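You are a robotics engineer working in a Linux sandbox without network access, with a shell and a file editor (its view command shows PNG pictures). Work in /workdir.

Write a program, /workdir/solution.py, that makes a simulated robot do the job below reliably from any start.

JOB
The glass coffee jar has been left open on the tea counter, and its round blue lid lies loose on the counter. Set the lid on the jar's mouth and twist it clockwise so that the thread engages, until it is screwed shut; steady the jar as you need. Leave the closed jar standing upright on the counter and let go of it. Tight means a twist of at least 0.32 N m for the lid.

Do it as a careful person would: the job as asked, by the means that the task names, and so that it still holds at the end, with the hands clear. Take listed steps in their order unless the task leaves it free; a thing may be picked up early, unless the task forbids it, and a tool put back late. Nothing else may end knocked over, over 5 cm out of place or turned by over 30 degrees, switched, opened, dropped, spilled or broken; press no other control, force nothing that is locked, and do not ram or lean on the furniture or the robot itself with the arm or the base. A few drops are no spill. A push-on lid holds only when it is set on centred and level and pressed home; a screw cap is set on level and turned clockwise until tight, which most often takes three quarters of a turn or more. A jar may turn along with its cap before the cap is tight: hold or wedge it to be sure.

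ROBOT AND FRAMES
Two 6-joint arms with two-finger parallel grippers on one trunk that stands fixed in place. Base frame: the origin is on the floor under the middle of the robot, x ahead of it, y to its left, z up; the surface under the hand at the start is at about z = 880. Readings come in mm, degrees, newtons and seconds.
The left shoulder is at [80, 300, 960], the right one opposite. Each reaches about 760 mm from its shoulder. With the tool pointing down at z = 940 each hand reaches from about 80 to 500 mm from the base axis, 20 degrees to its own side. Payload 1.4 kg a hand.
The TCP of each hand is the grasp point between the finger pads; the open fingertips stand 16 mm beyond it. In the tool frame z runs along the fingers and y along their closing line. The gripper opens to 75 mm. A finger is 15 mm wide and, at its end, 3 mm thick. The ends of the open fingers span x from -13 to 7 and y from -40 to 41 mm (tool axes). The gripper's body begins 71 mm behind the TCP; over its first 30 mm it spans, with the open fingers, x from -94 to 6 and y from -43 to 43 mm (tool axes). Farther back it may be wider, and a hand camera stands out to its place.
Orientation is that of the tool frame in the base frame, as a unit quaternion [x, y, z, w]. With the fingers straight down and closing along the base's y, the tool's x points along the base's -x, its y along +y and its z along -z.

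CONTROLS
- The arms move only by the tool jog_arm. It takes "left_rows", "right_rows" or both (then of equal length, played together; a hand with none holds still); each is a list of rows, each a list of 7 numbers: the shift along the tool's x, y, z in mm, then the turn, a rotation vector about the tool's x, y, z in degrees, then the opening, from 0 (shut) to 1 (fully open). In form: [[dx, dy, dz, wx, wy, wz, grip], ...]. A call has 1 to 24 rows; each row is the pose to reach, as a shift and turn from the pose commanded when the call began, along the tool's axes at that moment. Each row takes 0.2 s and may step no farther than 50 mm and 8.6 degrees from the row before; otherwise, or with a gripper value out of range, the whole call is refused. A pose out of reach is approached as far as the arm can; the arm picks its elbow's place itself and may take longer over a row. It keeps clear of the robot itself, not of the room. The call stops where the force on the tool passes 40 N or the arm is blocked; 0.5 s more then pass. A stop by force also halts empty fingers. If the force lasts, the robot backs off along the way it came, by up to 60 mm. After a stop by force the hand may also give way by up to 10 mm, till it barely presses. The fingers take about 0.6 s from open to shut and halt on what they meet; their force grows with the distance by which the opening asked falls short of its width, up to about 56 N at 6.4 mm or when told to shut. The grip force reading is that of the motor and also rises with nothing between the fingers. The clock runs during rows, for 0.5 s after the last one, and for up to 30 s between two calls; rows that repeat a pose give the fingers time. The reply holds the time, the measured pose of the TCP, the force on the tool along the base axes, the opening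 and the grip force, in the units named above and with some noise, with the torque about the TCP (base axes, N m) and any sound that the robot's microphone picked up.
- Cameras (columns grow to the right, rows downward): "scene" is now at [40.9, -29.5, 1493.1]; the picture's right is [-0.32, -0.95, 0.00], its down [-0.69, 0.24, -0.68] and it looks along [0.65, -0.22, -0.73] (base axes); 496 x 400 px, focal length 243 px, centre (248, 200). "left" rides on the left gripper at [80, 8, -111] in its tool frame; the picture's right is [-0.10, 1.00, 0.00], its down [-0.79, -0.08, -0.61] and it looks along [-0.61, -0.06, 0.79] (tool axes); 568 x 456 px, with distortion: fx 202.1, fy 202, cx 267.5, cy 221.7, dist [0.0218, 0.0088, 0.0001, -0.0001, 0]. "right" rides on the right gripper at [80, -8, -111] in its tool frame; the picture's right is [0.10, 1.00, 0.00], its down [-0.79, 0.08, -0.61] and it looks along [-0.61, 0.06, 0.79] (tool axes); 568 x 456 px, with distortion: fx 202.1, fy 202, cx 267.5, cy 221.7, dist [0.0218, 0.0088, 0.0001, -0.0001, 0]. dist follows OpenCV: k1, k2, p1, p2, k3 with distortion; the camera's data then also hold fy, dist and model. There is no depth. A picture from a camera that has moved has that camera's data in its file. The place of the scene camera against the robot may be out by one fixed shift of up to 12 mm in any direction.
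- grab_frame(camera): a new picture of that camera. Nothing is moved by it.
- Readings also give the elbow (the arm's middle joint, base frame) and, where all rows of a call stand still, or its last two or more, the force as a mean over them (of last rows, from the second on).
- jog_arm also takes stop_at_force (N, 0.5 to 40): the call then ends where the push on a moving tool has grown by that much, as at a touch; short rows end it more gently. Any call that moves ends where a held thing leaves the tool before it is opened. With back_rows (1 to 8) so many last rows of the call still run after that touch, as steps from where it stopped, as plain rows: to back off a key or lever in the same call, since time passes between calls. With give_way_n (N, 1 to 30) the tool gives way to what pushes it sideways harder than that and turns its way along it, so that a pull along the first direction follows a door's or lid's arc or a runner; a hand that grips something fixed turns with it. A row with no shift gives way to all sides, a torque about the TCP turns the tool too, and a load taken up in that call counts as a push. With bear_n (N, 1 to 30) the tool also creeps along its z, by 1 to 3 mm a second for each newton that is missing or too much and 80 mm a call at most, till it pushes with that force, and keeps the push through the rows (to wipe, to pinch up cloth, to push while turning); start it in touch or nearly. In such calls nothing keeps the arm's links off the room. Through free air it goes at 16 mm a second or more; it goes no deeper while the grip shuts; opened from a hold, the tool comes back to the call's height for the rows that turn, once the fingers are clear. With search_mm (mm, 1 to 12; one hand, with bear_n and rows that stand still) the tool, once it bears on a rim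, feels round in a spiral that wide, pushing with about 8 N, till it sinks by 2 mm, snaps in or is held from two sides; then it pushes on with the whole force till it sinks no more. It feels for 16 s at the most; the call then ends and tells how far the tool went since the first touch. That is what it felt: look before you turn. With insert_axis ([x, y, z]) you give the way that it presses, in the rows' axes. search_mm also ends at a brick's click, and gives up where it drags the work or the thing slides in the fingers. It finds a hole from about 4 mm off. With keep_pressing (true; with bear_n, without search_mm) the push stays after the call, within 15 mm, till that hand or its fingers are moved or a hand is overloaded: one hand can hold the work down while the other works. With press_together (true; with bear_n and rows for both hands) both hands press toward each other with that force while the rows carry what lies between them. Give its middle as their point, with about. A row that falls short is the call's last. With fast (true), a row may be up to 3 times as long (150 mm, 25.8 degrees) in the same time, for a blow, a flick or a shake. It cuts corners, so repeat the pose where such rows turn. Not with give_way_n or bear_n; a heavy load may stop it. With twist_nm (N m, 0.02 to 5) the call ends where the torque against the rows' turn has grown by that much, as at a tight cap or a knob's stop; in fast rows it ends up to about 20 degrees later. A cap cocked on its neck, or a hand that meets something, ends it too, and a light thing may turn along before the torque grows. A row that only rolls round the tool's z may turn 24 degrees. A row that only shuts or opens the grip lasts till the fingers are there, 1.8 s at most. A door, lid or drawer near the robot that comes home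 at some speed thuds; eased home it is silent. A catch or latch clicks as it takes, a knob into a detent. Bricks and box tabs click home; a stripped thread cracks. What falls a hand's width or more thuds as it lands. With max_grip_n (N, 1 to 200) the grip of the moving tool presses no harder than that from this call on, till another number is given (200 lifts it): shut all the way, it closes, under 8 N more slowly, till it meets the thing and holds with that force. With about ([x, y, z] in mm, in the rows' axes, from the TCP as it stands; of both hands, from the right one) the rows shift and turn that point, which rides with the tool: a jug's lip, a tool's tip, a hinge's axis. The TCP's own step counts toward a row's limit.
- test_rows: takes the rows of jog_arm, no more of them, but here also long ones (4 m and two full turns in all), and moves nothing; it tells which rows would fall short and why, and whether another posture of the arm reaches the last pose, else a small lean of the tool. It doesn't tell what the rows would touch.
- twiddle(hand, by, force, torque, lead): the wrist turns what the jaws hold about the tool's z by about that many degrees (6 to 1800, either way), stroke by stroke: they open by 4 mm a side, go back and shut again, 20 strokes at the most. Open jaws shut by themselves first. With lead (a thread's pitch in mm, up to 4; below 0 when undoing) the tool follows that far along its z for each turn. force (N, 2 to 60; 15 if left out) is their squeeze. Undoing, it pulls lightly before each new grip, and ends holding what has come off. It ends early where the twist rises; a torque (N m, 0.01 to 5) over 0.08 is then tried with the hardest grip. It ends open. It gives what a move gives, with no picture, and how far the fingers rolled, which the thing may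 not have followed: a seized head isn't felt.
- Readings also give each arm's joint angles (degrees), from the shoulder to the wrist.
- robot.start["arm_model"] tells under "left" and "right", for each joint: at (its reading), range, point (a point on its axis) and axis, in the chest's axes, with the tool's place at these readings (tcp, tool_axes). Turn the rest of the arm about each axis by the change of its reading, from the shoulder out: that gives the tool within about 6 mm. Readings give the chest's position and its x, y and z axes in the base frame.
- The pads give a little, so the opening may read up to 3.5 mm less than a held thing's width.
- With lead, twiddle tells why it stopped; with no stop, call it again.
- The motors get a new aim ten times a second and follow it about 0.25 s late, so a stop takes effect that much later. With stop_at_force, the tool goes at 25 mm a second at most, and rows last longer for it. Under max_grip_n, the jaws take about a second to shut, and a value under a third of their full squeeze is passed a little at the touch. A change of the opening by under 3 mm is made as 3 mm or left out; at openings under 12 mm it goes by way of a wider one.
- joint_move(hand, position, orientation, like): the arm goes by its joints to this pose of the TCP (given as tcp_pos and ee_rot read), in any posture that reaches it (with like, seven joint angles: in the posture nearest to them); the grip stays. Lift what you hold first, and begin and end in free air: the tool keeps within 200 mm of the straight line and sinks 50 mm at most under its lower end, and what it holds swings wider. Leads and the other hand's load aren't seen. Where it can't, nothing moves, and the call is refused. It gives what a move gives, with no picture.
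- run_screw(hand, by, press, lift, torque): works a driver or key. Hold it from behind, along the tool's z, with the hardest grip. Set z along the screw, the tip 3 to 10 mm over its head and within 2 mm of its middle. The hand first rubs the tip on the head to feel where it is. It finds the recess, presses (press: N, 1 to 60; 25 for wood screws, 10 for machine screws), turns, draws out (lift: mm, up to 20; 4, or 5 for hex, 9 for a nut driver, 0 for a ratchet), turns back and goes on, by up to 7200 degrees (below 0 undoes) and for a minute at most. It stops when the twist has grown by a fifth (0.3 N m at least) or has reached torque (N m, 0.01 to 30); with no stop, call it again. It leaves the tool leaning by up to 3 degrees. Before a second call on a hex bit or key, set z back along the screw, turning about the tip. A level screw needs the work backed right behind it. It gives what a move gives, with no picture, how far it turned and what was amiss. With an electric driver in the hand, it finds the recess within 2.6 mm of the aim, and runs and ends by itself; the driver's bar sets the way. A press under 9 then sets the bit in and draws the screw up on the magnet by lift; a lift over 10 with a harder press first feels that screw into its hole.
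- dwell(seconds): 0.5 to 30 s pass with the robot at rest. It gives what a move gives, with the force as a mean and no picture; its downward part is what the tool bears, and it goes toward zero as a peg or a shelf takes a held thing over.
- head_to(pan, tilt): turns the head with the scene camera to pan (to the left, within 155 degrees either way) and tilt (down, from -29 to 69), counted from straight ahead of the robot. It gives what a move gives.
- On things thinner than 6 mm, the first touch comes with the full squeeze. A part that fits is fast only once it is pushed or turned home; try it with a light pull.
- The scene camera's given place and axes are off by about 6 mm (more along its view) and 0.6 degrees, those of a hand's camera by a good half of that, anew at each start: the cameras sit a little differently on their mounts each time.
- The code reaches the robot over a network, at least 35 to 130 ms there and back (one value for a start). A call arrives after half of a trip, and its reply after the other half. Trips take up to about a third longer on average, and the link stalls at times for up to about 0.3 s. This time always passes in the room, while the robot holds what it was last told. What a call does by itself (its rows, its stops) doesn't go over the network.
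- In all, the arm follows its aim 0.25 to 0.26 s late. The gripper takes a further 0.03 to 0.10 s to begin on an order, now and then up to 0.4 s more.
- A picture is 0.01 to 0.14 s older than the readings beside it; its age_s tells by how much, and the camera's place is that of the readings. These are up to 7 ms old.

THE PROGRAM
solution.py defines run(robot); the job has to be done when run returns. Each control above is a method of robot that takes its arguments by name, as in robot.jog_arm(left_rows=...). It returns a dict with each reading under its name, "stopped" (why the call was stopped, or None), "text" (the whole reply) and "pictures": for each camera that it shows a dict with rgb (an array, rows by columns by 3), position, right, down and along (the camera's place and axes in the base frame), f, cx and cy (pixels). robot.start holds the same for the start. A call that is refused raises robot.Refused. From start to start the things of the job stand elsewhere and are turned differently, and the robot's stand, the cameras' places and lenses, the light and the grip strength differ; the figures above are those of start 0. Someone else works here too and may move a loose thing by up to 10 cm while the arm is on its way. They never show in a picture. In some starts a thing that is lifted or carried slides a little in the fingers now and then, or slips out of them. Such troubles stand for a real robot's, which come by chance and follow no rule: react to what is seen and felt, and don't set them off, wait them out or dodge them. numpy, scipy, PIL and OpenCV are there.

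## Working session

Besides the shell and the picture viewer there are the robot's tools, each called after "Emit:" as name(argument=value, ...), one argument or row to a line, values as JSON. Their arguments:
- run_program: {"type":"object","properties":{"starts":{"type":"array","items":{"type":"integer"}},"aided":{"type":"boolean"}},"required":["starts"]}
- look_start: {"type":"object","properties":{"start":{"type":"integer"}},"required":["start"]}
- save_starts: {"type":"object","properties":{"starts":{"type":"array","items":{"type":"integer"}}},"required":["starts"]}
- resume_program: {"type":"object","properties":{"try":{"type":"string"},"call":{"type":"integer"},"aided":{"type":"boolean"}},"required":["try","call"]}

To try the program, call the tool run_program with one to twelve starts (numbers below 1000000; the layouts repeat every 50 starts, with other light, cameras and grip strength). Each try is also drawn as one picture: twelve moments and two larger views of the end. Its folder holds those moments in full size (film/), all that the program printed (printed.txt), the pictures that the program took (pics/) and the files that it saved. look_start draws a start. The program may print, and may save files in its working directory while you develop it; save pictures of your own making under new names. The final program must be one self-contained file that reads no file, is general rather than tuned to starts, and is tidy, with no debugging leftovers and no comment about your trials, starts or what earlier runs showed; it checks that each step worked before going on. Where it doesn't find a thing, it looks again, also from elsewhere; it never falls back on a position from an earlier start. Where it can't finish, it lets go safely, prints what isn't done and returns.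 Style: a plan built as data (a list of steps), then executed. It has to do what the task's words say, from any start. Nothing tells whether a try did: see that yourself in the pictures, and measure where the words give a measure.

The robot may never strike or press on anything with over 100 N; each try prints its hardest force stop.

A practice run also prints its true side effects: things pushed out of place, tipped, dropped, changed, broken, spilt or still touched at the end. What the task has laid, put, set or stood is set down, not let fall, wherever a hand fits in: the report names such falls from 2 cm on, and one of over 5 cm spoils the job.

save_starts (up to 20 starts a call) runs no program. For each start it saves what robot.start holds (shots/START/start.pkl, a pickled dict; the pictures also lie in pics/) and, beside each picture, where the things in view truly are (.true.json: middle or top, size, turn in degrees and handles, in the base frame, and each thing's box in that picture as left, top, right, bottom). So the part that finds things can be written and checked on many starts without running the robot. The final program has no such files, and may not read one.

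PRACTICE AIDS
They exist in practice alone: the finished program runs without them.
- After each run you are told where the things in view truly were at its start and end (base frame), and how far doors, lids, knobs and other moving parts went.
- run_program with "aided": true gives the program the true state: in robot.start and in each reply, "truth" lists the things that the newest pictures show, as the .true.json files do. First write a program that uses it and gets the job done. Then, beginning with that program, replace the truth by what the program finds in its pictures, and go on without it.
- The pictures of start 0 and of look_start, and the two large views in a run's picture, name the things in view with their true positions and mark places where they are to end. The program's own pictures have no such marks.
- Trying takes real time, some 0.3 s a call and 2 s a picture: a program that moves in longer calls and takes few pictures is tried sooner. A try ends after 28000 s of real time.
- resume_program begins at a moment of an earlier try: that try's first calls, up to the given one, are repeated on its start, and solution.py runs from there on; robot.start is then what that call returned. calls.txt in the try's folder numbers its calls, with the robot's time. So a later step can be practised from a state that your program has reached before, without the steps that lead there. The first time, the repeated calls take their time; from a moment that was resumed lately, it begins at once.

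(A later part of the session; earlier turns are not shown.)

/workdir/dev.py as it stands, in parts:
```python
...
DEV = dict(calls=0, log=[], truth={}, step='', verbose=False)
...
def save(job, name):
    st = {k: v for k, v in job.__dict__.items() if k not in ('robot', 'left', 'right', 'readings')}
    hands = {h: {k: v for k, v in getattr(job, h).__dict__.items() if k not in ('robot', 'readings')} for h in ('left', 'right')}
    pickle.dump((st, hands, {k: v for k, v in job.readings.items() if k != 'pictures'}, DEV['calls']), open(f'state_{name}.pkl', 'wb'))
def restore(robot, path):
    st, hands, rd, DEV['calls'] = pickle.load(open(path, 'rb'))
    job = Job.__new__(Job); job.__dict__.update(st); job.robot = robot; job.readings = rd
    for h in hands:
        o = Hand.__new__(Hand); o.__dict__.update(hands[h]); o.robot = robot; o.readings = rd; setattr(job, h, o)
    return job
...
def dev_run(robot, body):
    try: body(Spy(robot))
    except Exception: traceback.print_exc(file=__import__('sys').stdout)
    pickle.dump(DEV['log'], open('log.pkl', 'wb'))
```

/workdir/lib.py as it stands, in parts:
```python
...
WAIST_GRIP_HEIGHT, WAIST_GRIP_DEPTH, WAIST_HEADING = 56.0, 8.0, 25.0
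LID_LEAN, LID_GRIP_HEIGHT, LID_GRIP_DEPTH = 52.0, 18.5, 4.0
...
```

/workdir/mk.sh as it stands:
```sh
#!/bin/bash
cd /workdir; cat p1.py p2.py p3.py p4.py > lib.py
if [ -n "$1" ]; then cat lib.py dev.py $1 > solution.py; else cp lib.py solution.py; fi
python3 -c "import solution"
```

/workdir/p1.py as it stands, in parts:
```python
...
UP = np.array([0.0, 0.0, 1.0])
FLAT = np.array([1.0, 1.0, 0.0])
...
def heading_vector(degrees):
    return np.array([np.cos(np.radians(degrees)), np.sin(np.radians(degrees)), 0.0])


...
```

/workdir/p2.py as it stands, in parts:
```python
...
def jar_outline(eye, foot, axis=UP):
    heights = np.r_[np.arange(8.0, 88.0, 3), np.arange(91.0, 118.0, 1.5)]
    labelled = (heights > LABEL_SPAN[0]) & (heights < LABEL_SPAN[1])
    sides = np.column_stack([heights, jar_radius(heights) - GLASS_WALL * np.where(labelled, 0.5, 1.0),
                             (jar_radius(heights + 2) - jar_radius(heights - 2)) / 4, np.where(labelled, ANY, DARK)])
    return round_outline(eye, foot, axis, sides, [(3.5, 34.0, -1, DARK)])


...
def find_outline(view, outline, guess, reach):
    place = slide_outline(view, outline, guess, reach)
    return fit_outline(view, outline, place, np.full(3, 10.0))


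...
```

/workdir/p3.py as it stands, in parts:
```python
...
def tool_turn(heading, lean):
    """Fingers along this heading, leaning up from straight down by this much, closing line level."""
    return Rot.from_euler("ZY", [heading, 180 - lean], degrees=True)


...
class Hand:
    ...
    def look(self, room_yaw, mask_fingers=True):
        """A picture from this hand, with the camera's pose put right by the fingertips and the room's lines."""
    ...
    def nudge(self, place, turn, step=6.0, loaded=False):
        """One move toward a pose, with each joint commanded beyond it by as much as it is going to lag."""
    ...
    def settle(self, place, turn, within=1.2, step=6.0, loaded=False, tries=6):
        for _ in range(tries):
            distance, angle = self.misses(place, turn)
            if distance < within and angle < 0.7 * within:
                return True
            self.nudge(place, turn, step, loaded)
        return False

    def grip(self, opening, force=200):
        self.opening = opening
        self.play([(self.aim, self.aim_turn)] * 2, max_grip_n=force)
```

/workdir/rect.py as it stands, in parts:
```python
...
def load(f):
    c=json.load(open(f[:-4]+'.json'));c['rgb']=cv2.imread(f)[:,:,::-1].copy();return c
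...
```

```bash
cd /workdir && cat > showlog.py <<'EOF'
import sys,pickle,cv2,numpy as np
# showlog.py run out cols scale idx...   (draws fits; hand pictures flipped)
run,out,cols,sc=sys.argv[1],sys.argv[2],int(sys.argv[3]),float(sys.argv[4])
log=pickle.load(open(f'runs/{run}/log.pkl','rb'))
idx=[int(a) for a in sys.argv[5:]] or range(len(log))
ims=[]
for i in idx:
    e=log[i]; im=cv2.resize(np.ascontiguousarray(e['pic']['rgb'][...,::-1]),None,fx=sc,fy=sc,interpolation=cv2.INTER_CUBIC if sc>1 else cv2.INTER_AREA)
    for f in e['fits']:
        for p,o,w in zip(f['px'],f['o'],f['w']):
            cv2.circle(im,(int((p[0]+.5)*sc),int((p[1]+.5)*sc)),1,(0,255,0) if w>.4 and abs(o)<1.2 else (0,0,255),-1)
    im=im[::-1,::-1].copy()
    cv2.putText(im,f"{i} {e['side']} {e['step']}",(3,14),0,0.5,(0,255,255),1); ims.append(im)
H,W=ims[0].shape[:2]; rows=(len(ims)+cols-1)//cols
m=np.zeros((rows*H,cols*W,3),np.uint8)
for k,i in enumerate(ims): m[k//cols*H:k//cols*H+H,k%cols*W:k%cols*W+W]=i
cv2.imwrite(out,m)
EOF
python3 -c "
import pickle
for i,e in enumerate(pickle.load(open('runs/007_start0/log.pkl','rb'))): print(i,e['step'],e['side'],e['call'])"; python3 showlog.py 007_start0 my/a1.png 2 1.5 9 10 11 12
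```

```text
0 grip_neck right 8
1 grip_neck right 10
2 pick_lid left 34
3 pick_lid left 41
4 pick_lid left 45
5 face_waist right 74
6 face_waist right 78
7 hover_lid left 81
8 hover_lid left 83
9 hover_lid right 84Traceback (most recent call last):
  File "/workdir/showlog.py", line 8, in <module>
    e=log[i]; im=cv2.resize(np.ascontiguousarray(e['pic']['rgb'][...,::-1]),None,fx=sc,fy=sc,interpolation=cv2.INTER_CUBIC if sc>1 else cv2.INTER_AREA)
      ~~~^^^
IndexError: list index out of range
```

```bash
cd /workdir && python3 showlog.py 007_start0 my/a1.png 2 1.5 5 6 7 8 && python3 showlog.py 007_start0 my/a2.png 1 2 9
```

```text
(no output)
```

View /workdir/my/a1.png

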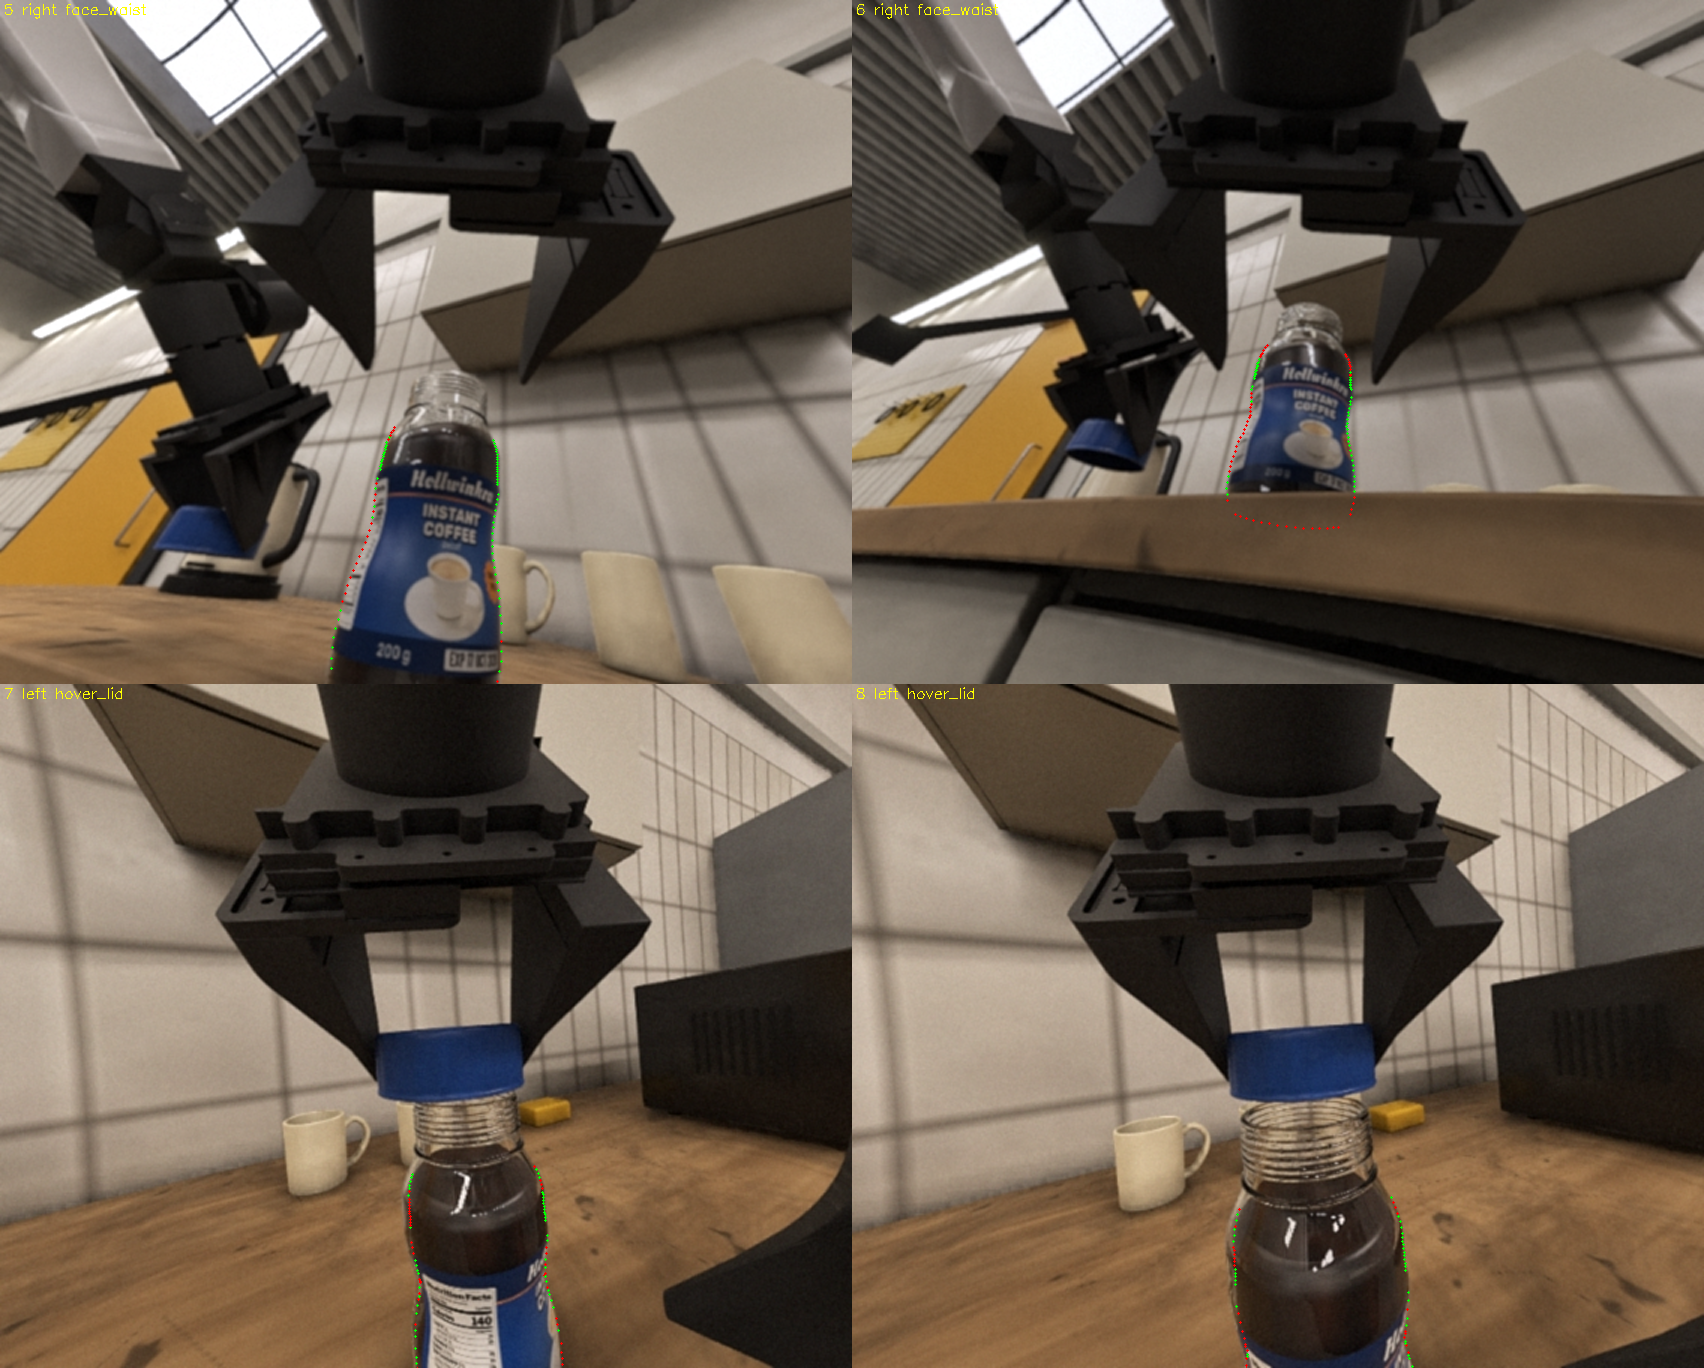

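View /workdir/my/a2.png

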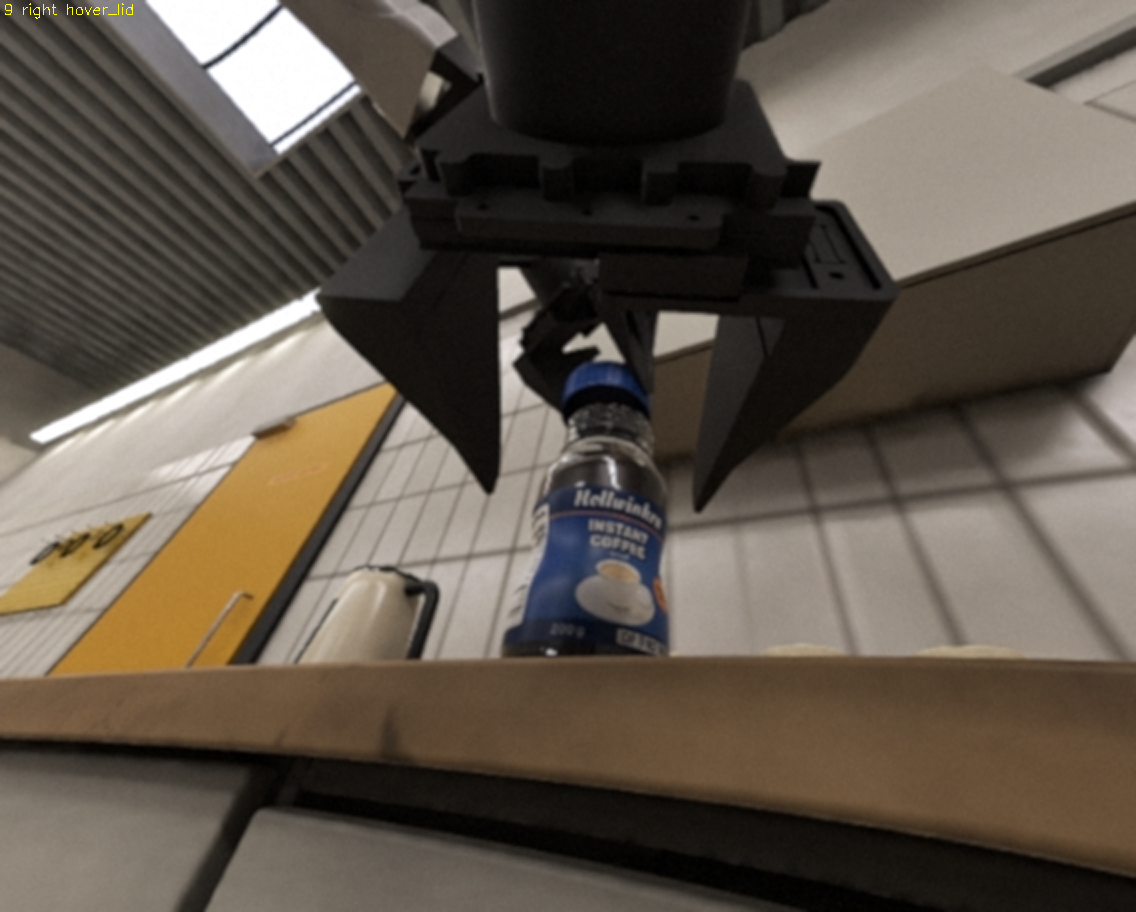

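```bash
cd /workdir && python3 -c "
import cv2,pickle,numpy as np
log=pickle.load(open('runs/007_start0/log.pkl','rb'))
ims=[]
for i,(x0,y0) in ((8,(215,215)),(7,(215,215))):
    im=log[i]['pic']['rgb'][::-1,::-1,::-1][y0:y0+241,x0:x0+180]
    ims.append(cv2.resize(np.ascontiguousarray(im),None,fx=5,fy=5,interpolation=cv2.INTER_CUBIC))
cv2.imwrite('my/a3.png',np.hstack(ims))
"
```

```text
(no output)
```

View /workdir/my/a3.png

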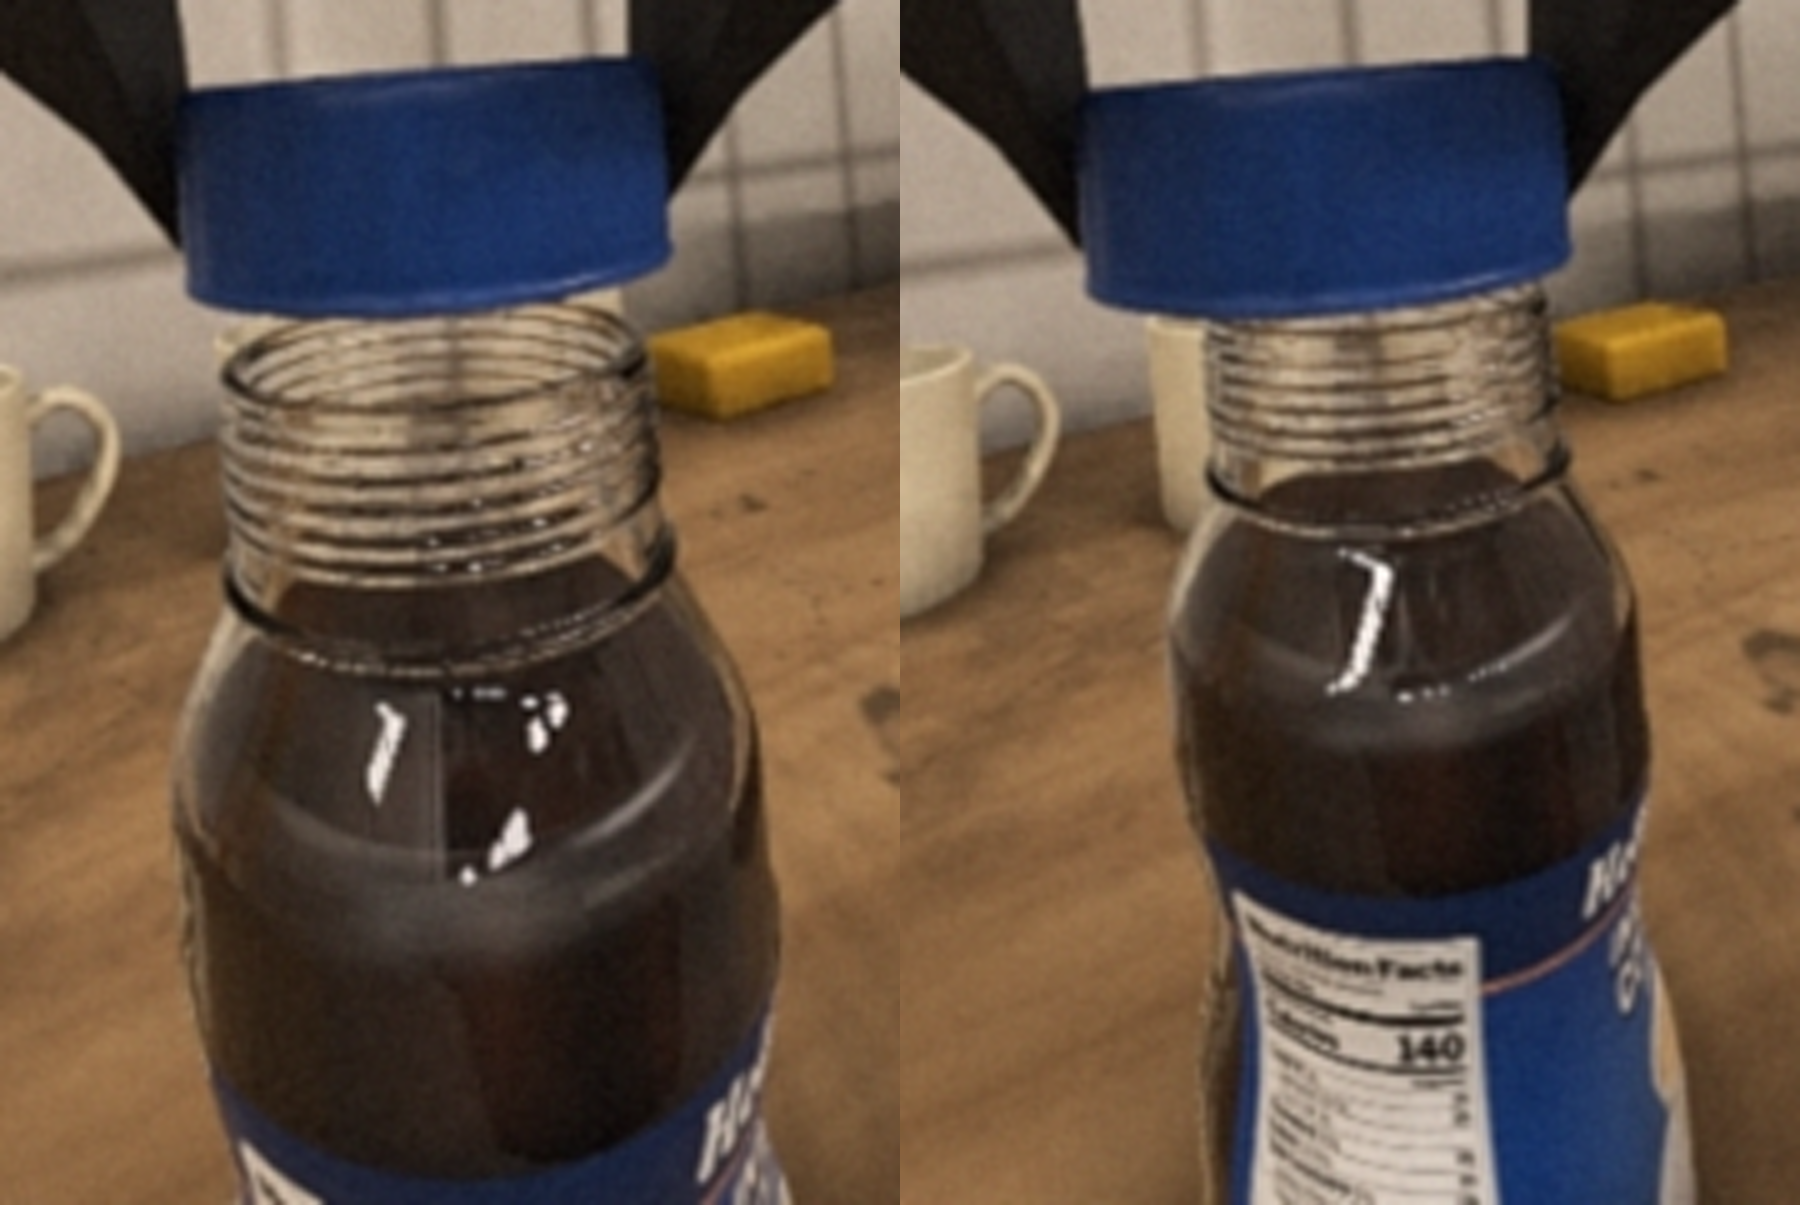

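```bash
cd /workdir && python3 -c "
import pickle
log=pickle.load(open('runs/007_start0/log.pkl','rb'))
print(log[8]['truth'])
print({k:v for k,v in log[8]['pic'].items() if k!='rgb'})
"; tail -8 runs/007_start0/calls.txt | cut -c1-200
```

```text
{'coffee jar': {'name': 'coffee jar', 'centre': [550.0, 16.0, 961.0], 'size': [80.0, 80.0, 163.0], 'yaw': -51.0, 'tilt': 0, 'foot_top_z': [880.0, 1043.0]}, 'lid': {'name': 'lid', 'centre': [545.0, 19.0, 1068.0], 'size': [66.0, 65.0, 26.0], 'yaw': -10.0, 'tilt': 1, 'foot_top_z': [1055.0, 1082.0]}}
{'position': array([ 422.2,   88.3, 1081.3]), 'right': array([0.5372, 0.8428, 0.0341]), 'down': array([-0.0739,  0.0068,  0.9973]), 'along': array([ 0.8402, -0.5382,  0.0659]), 'f': 202.1, 'cx': 267.5, 'cy': 221.7, 'fy': 202.0, 'dist': array([ 0.0218,  0.0088,  0.0001, -0.0001,  0.    ]), 'model': 'radial', 'age_s': 0.039}
78 96.5 s grab_frame
79 99.5 s jog_arm
80 101.3 s jog_arm
81 101.4 s grab_frame
82 103.9 s jog_arm
83 104.0 s grab_frame
84 104.3 s grab_frame
85 104.5 s grab_frame
```

```bash
cd /workdir && cat > x4.py <<'EOF'
def T(n): return np.array(DEV['truth'][n]['centre'])
def body(robot):
    job=restore(robot,'/workdir/runs/007_start0/state_hover_lid.pkl')
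    DEV['verbose']=True
    r,l=job.right,job.left
    print('room yaw',job.room_yaw,'edge',job.edge)
    h=job.room_yaw+WAIST_HEADING; turn=tool_turn(h,90); a=heading_vector(h)
    foot=np.array([546.7,18.4,887.3]); 
    v=job.jar_by_right-foot; foot=foot+0.5*(v-(v@a)*a)*FLAT
    for back in (60,40,25,WAIST_GRIP_DEPTH):
        r.settle(foot-back*a+WAIST_GRIP_HEIGHT*UP,turn)
        view=r.look(job.room_yaw)
        find_outline(view,lambda at: jar_outline(view.eye,at),foot,(8,8,10))
    r.grip(0.0)
    r.look(job.room_yaw)
    save(job,'waist')
    print('waist done',DEV['calls'])
    turn=tool_turn(job.lid_heading,LID_LEAN)
    for k in range(3):
        l.look(job.room_yaw)
        d=(T('coffee jar')-T('lid'))*FLAT
        l.settle(l.place+d,turn,within=0.8)
    l.look(job.room_yaw)
    save(job,'aligned'); print('aligned',DEV['calls'])
    p=l.place
    for k in range(1,9):
        l.nudge(p-4*k*UP,turn,step=3.0,loaded=k>1)
    l.look(job.room_yaw)
    save(job,'down'); print('down',DEV['calls'])
    robot.grab_frame(camera='scene')
def run(robot): dev_run(robot,body)
EOF
./mk.sh x4.py
```

```text
(no output)
```

Emit:
resume_program(
  try="007_start0",
  call=83,
  aided=true,
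)

```text
start 0: the program ran to its end; ended at 145 s after 44 calls; force stops 0; side effects: coffee jar is still touched; coffee jar/cap is still touched; picture: runs/008_start0/film.png
truly, at the start (base frame, mm): coffee jar middle [550.0, -88.0, 961.0], turned -63.0 degrees; lid middle [590.0, 23.0, 893.0], turned -7.0 degrees; tea counter drawer 1 middle [664.0, -167.0, 710.0], slid to 0.0 (shut 0.0, open 391.0); microwave door middle [371.0, -700.0, 1021.0], turned to 0.0 degrees (shut 0.0, open 100.0); kettle switch middle [780.0, 486.0, 918.0], turned to 0.0 degrees (shut 0.0, open 14.0); mug middle [849.0, -250.0, 927.0], turned -42.0 degrees
truly, at the end (base frame, mm): coffee jar middle [563.0, 23.0, 962.0], turned -44.0 degrees; lid middle [564.0, 22.0, 1059.0], turned -9.0 degrees; tea counter drawer 1 middle [664.0, -167.0, 710.0], slid to 0.0 (shut 0.0, open 391.0); mug middle [866.0, -111.0, 927.0], turned -10.0 degrees; mug middle [883.0, 28.0, 927.0], turned -94.0 degrees; mug middle [849.0, -250.0, 927.0], turned -42.0 degrees
truly, parts that move: tea counter drawer 1 slides from 0 (shut) to 391 (open) mm: 0 at the start, 0 to 0 on the way, 0 at the end; microwave door turns from 0 (shut) to 100 (open) degrees: 0 at the start, 0 to 0 on the way, 0 at the end; kettle switch turns from 0 (shut) to 14 (open) degrees: 0 at the start, 0 to 0 on the way, 0 at the end; tea counter drawer 2 slides from 0 (shut) to 391 (open) mm: -0 at the start, -0 to -0 on the way, -0 at the end
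0.03, 0.05, 0.0] 74.9 jar [561, 24, 961] y-45 t0 lid [545, 19, 1068] y-10 t1
   fit 3 right 105 [559.6  26.2 889.3] sd [1.  0.5 3.3] q 0.15 tcp [538.6  18.  945.8] jar [561, 24, 961] y-45 t0 lid [545, 19, 1068] y-10 t1
   jog 105 right 2 [538.8, 18.0, 945.6] F [2.8, 2.0, 1.1] M [-0.05, 0.02, -0.02] 73.9 jar [561, 24, 961] y-45 t0 lid [545, 19, 1068] y-10 t1
waist done 106
   jog 108 left 4 [553.2, 19.5, 1086.7] F [-6.5, 2.0, -4.5] M [-0.04, -0.02, 0.03] 64.0 jar [561, 24, 961] y-45 t0 lid [559, 21, 1069] y-9 t0
   jog 110 left 2 [555.6, 21.6, 1083.7] F [8.8, -5.9, 5.2] M [-0.01, 0.07, 0.0] 64.0 jar [561, 24, 961] y-45 t0 lid [561, 23, 1064] y-10 t0
   jog 111 left 2 [554.1, 20.7, 1083.5] F [-5.7, 3.5, -6.7] M [-0.04, -0.1, -0.05] 64.0 jar [561, 24, 961] y-45 t0 lid [560, 23, 1064] y-10 t0
   jog 112 left 1 [555.5, 22.1, 1092.3] F [-0.3, -1.4, -2.3] M [0.02, 0.0, 0.06] 64.0 jar [561, 24, 961] y-45 t0 lid [561, 23, 1073] y-10 t1
   jog 113 left 1 [555.5, 21.7, 1088.9] F [-1.3, 0.1, -1.4] M [0.01, -0.05, -0.02] 64.0 jar [561, 24, 961] y-45 t0 lid [561, 23, 1070] y-9 t1
   jog 114 left 2 [554.2, 22.7, 1087.6] F [-5.2, 1.9, -2.1] M [-0.03, 0.05, 0.03] 64.0 jar [561, 24, 961] y-45 t0 lid [559, 24, 1069] y-10 t0
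   jog 115 left 1 [555.5, 22.3, 1088.4] F [1.6, -1.5, 2.3] M [0.05, 0.07, -0.07] 64.0 jar [561, 24, 961] y-45 t0 lid [561, 24, 1070] y-9 t1
aligned 117
   jog 118 left 2 [554.9, 21.0, 1083.5] F [1.6, -1.9, 1.5] M [-0.01, 0.0, 0.01] 64.0 jar [561, 24, 961] y-45 t0 lid [561, 24, 1064] y-9 t0
   jog 119 left 2 [555.6, 21.7, 1077.7] F [10.0, -5.4, 4.8] M [0.05, 0.05, -0.03] 64.0 jar [561, 24, 961] y-45 t0 lid [561, 23, 1058] y-9 t0
   jog 120 left 1 [555.8, 22.0, 1075.4] F [7.2, -4.0, 3.9] M [0.03, 0.13, 0.05] 64.0 jar [561, 24, 961] y-45 t0 lid [561, 23, 1056] y-9 t0
   jog 121 left 1 [554.6, 20.8, 1075.9] F [9.4, -4.6, 4.8] M [0.1, 0.11, -0.08] 64.0 jar [561, 24, 961] y-45 t0 lid [561, 24, 1056] y-9 t1
   jog 122 left 3 [555.3, 21.6, 1075.6] F [4.7, -2.7, 4.3] M [0.06, 0.09, 0.01] 64.0 jar [561, 24, 962] y-45 t0 lid [561, 24, 1057] y-9 t1
   jog 123 left 4 [555.3, 21.5, 1075.2] F [2.7, -1.3, 5.3] M [0.08, 0.16, 0.02] 64.0 jar [561, 24, 962] y-44 t0 lid [561, 23, 1057] y-9 t2
   jog 124 left 5 [556.4, 21.6, 1075.0] F [1.0, -2.5, 7.0] M [0.11, 0.18, 0.03] 64.0 jar [561, 24, 962] y-44 t0 lid [562, 23, 1058] y-9 t3
   jog 125 left 7 [558.5, 20.2, 1075.2] F [2.8, -2.1, 10.9] M [0.27, 0.39, 0.0] 64.0 jar [563, 23, 962] y-44 t1 lid [564, 22, 1059] y-9 t4
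down 126
```

```bash
cd /workdir && head -32 runs/008_start0/printed.txt | cut -c1-200; python3 showlog.py 008_start0 my/a1.png 3 1.1 0 1 2 3 4 9
```

```text
room yaw -6.8551459480829235 edge 495.0
   jog 84 right 8 [488.1, 1.5, 942.2] F [-2.7, -1.2, 1.1] M [0.04, -0.02, -0.04] 74.9 jar [550, 16, 961] y-51 t0 lid [545, 19, 1068] y-10 t1
   jog 85 right 2 [490.5, -0.1, 944.1] F [-2.7, -0.5, 2.9] M [-0.08, 0.09, -0.01] 74.9 jar [550, 16, 961] y-51 t0 lid [545, 19, 1068] y-10 t1
   jog 86 right 2 [488.9, 1.5, 943.4] F [2.1, 1.3, -0.7] M [0.01, -0.02, 0.01] 74.9 jar [550, 16, 961] y-51 t0 lid [545, 19, 1068] y-10 t1
   fit 0 right 105 [552.7  19.  898.6] sd [1.  0.4 1.9] q 0.55 tcp [489.2   1.3 943. ] jar [550, 16, 961] y-51 t0 lid [545, 19, 1068] y-10 t1
   jog 88 right 5 [508.3, 7.0, 945.6] F [-3.0, -1.1, 1.8] M [0.07, -0.02, -0.05] 74.9 jar [550, 16, 961] y-51 t0 lid [545, 19, 1068] y-10 t1
   jog 89 right 1 [507.4, 7.7, 942.7] F [0.3, 0.2, 4.4] M [-0.01, 0.09, 0.03] 74.9 jar [550, 16, 961] y-51 t0 lid [545, 19, 1068] y-10 t1
   jog 90 right 2 [508.5, 6.1, 942.5] F [-1.1, 0.8, -2.6] M [0.12, -0.09, -0.08] 74.9 jar [550, 16, 961] y-51 t0 lid [545, 19, 1068] y-10 t1
   fit 1 right 105 [552.9  17.1 901.5] sd [1.2 0.5 2.7] q 0.35 tcp [508.3   5.9 942.1] jar [550, 16, 961] y-51 t0 lid [545, 19, 1068] y-10 t1
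   jog 92 right 3 [523.5, 11.1, 947.3] F [-2.5, -1.2, 2.2] M [0.06, 0.01, -0.11] 74.9 jar [551, 17, 961] y-49 t0 lid [545, 19, 1068] y-10 t1
   jog 93 right 2 [522.7, 12.0, 944.6] F [1.0, 0.6, 1.2] M [0.04, -0.1, -0.01] 74.9 jar [551, 18, 961] y-49 t0 lid [545, 19, 1068] y-10 t1
   jog 94 right 3 [523.1, 10.4, 941.7] F [0.7, 0.5, -0.6] M [-0.03, -0.03, -0.03] 74.9 jar [551, 18, 961] y-49 t0 lid [545, 19, 1068] y-10 t1
   jog 95 right 2 [521.7, 12.8, 943.2] F [0.8, -0.3, 2.0] M [-0.07, 0.04, 0.01] 74.9 jar [551, 18, 961] y-49 t0 lid [545, 19, 1068] y-10 t1
   jog 96 right 2 [522.2, 11.7, 943.0] F [-0.9, -0.4, -2.5] M [0.09, -0.08, -0.04] 74.9 jar [551, 18, 961] y-49 t0 lid [545, 19, 1068] y-10 t1
   fit 2 right 105 [550.9  21.  883.4] sd [1.  0.6 1.9] q 0.24 tcp [522.5  11.  943. ] jar [551, 18, 961] y-49 t0 lid [545, 19, 1068] y-10 t1
   jog 98 right 4 [538.0, 17.0, 945.6] F [-2.2, -0.8, -0.3] M [0.04, -0.04, -0.12] 74.9 jar [559, 24, 962] y-45 t0 lid [545, 19, 1068] y-10 t1
   jog 99 right 1 [539.1, 17.2, 945.4] F [-3.7, -1.7, 2.9] M [-0.01, 0.04, -0.08] 74.9 jar [560, 24, 961] y-45 t0 lid [545, 19, 1068] y-10 t1
   jog 100 right 2 [538.1, 18.7, 945.4] F [2.3, 2.7, 0.1] M [-0.04, 0.08, 0.02] 75.0 jar [561, 24, 961] y-45 t0 lid [545, 19, 1068] y-10 t1
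   jog 101 right 3 [539.0, 18.0, 945.8] F [-2.0, -0.3, 0.9] M [0.0, -0.07, 0.01] 74.9 jar [561, 24, 961] y-45 t0 lid [545, 19, 1068] y-10 t1
   jog 102 right 1 [539.4, 17.2, 945.7] F [2.3, 1.9, -0.7] M [-0.02, -0.06, -0.04] 74.9 jar [561, 24, 961] y-45 t0 lid [545, 19, 1068] y-10 t1
   jog 103 right 1 [538.7, 18.2, 945.6] F [1.8, 1.2, -0.2] M [0.03, 0.05, 0.0] 74.9 jar [561, 24, 961] y-45 t0 lid [545, 19, 1068] y-10 t1
   fit 3 right 105 [559.6  26.2 889.3] sd [1.  0.5 3.3] q 0.15 tcp [538.6  18.  945.8] jar [561, 24, 961] y-45 t0 lid [545, 19, 1068] y-10 t1
   jog 105 right 2 [538.8, 18.0, 945.6] F [2.8, 2.0, 1.1] M [-0.05, 0.02, -0.02] 73.9 jar [561, 24, 961] y-45 t0 lid [545, 19, 1068] y-10 t1
waist done 106
   jog 108 left 4 [553.2, 19.5, 1086.7] F [-6.5, 2.0, -4.5] M [-0.04, -0.02, 0.03] 64.0 jar [561, 24, 961] y-45 t0 lid [559, 21, 1069] y-9 t0
   jog 110 left 2 [555.6, 21.6, 1083.7] F [8.8, -5.9, 5.2] M [-0.01, 0.07, 0.0] 64.0 jar [561, 24, 961] y-45 t0 lid [561, 23, 1064] y-10 t0
   jog 111 left 2 [554.1, 20.7, 1083.5] F [-5.7, 3.5, -6.7] M [-0.04, -0.1, -0.05] 64.0 jar [561, 24, 961] y-45 t0 lid [560, 23, 1064] y-10 t0
   jog 112 left 1 [555.5, 22.1, 1092.3] F [-0.3, -1.4, -2.3] M [0.02, 0.0, 0.06] 64.0 jar [561, 24, 961] y-45 t0 lid [561, 23, 1073] y-10 t1
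   jog 113 left 1 [555.5, 21.7, 1088.9] F [-1.3, 0.1, -1.4] M [0.01, -0.05, -0.02] 64.0 jar [561, 24, 961] y-45 t0 lid [561, 23, 1070] y-9 t1
   jog 114 left 2 [554.2, 22.7, 1087.6] F [-5.2, 1.9, -2.1] M [-0.03, 0.05, 0.03] 64.0 jar [561, 24, 961] y-45 t0 lid [559, 24, 1069] y-10 t0
   jog 115 left 1 [555.5, 22.3, 1088.4] F [1.6, -1.5, 2.3] M [0.05, 0.07, -0.07] 64.0 jar [561, 24, 961] y-45 t0 lid [561, 24, 1070] y-9 t1
aligned 117
```

View /workdir/my/a1.png

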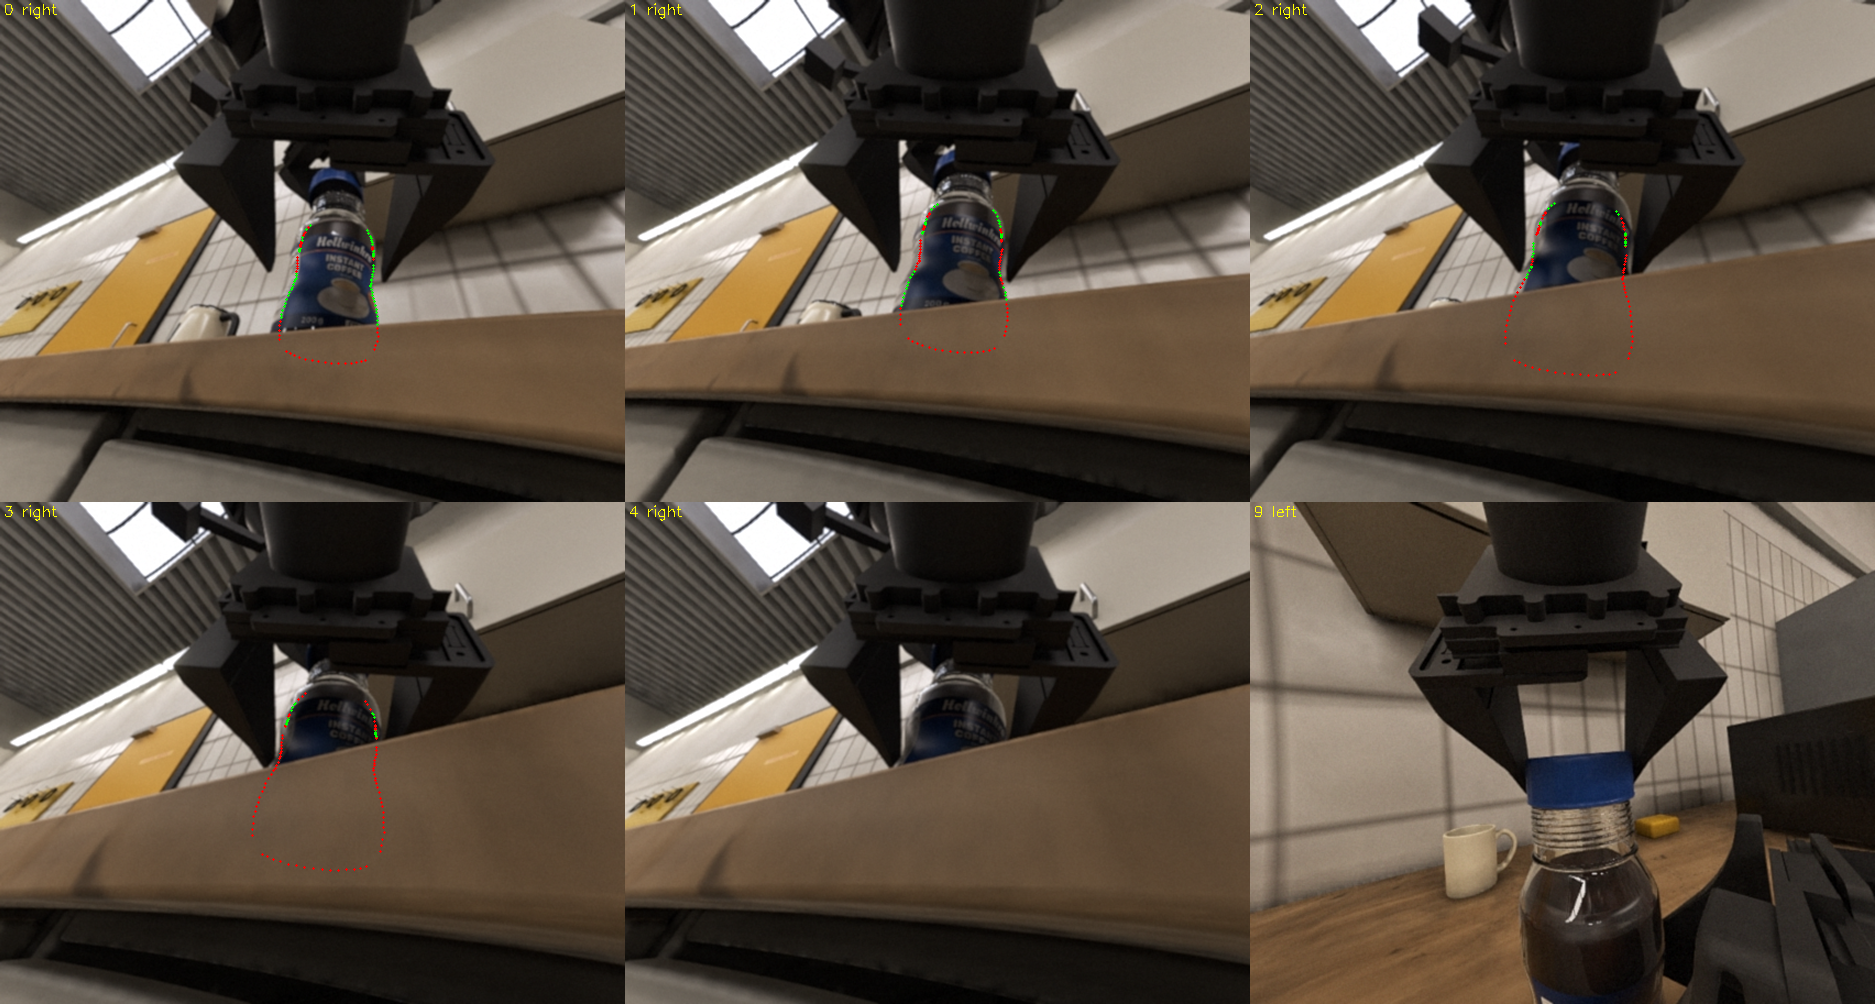

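```bash
cd /workdir && ls runs/008_start0/film runs/008_start0/pics | head -60
```

```text
runs/008_start0/film:
00_0s.png
01_12s.png
02_29s.png
03_40s.png
04_53s.png
05_64s.png
06_81s.png
07_92s.png
08_106s.png
09_118s.png
10_140s.png
11_145s.png

runs/008_start0/pics:
101_left.json
101_left.png
106_right.json
106_right.png
111_right.json
111_right.png
118_right.json
118_right.png
126_right.json
126_right.png
128_right.json
128_right.png
129_left.json
129_left.png
131_left.json
131_left.png
139_left.json
139_left.png
140_left.json
140_left.png
150_left.json
150_left.png
151_scene.json
151_scene.png
```

View /workdir/runs/008_start0/film.png

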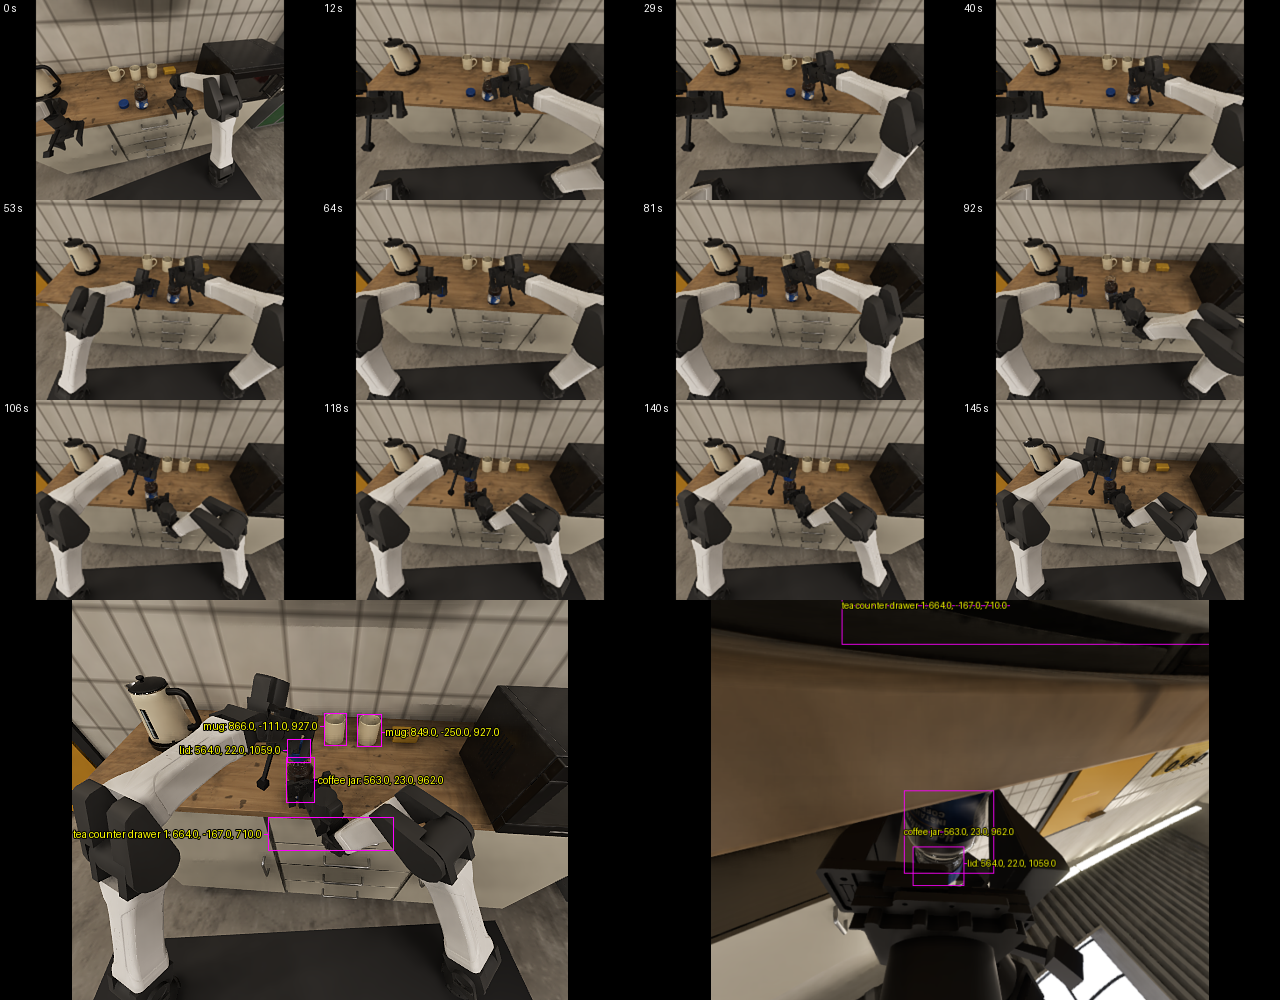

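```bash
cd /workdir && python3 -c "
import cv2,pickle,numpy as np
log=pickle.load(open('runs/008_start0/log.pkl','rb'))
ims=[]
for i,(x0,y0) in ((1,(215,140)),(2,(215,140)),(3,(215,140)),(4,(215,140))):
    im=log[i]['pic']['rgb'][::-1,::-1,::-1][y0:y0+140,x0:x0+180]
    im=(255*(im/255.)**0.6).astype(np.uint8)
    ims.append(cv2.resize(np.ascontiguousarray(im),None,fx=5,fy=5,interpolation=cv2.INTER_CUBIC))
cv2.imwrite('my/a3.png',np.vstack([np.hstack(ims[:2]),np.hstack(ims[2:])]))
"
```

```text
(no output)
```

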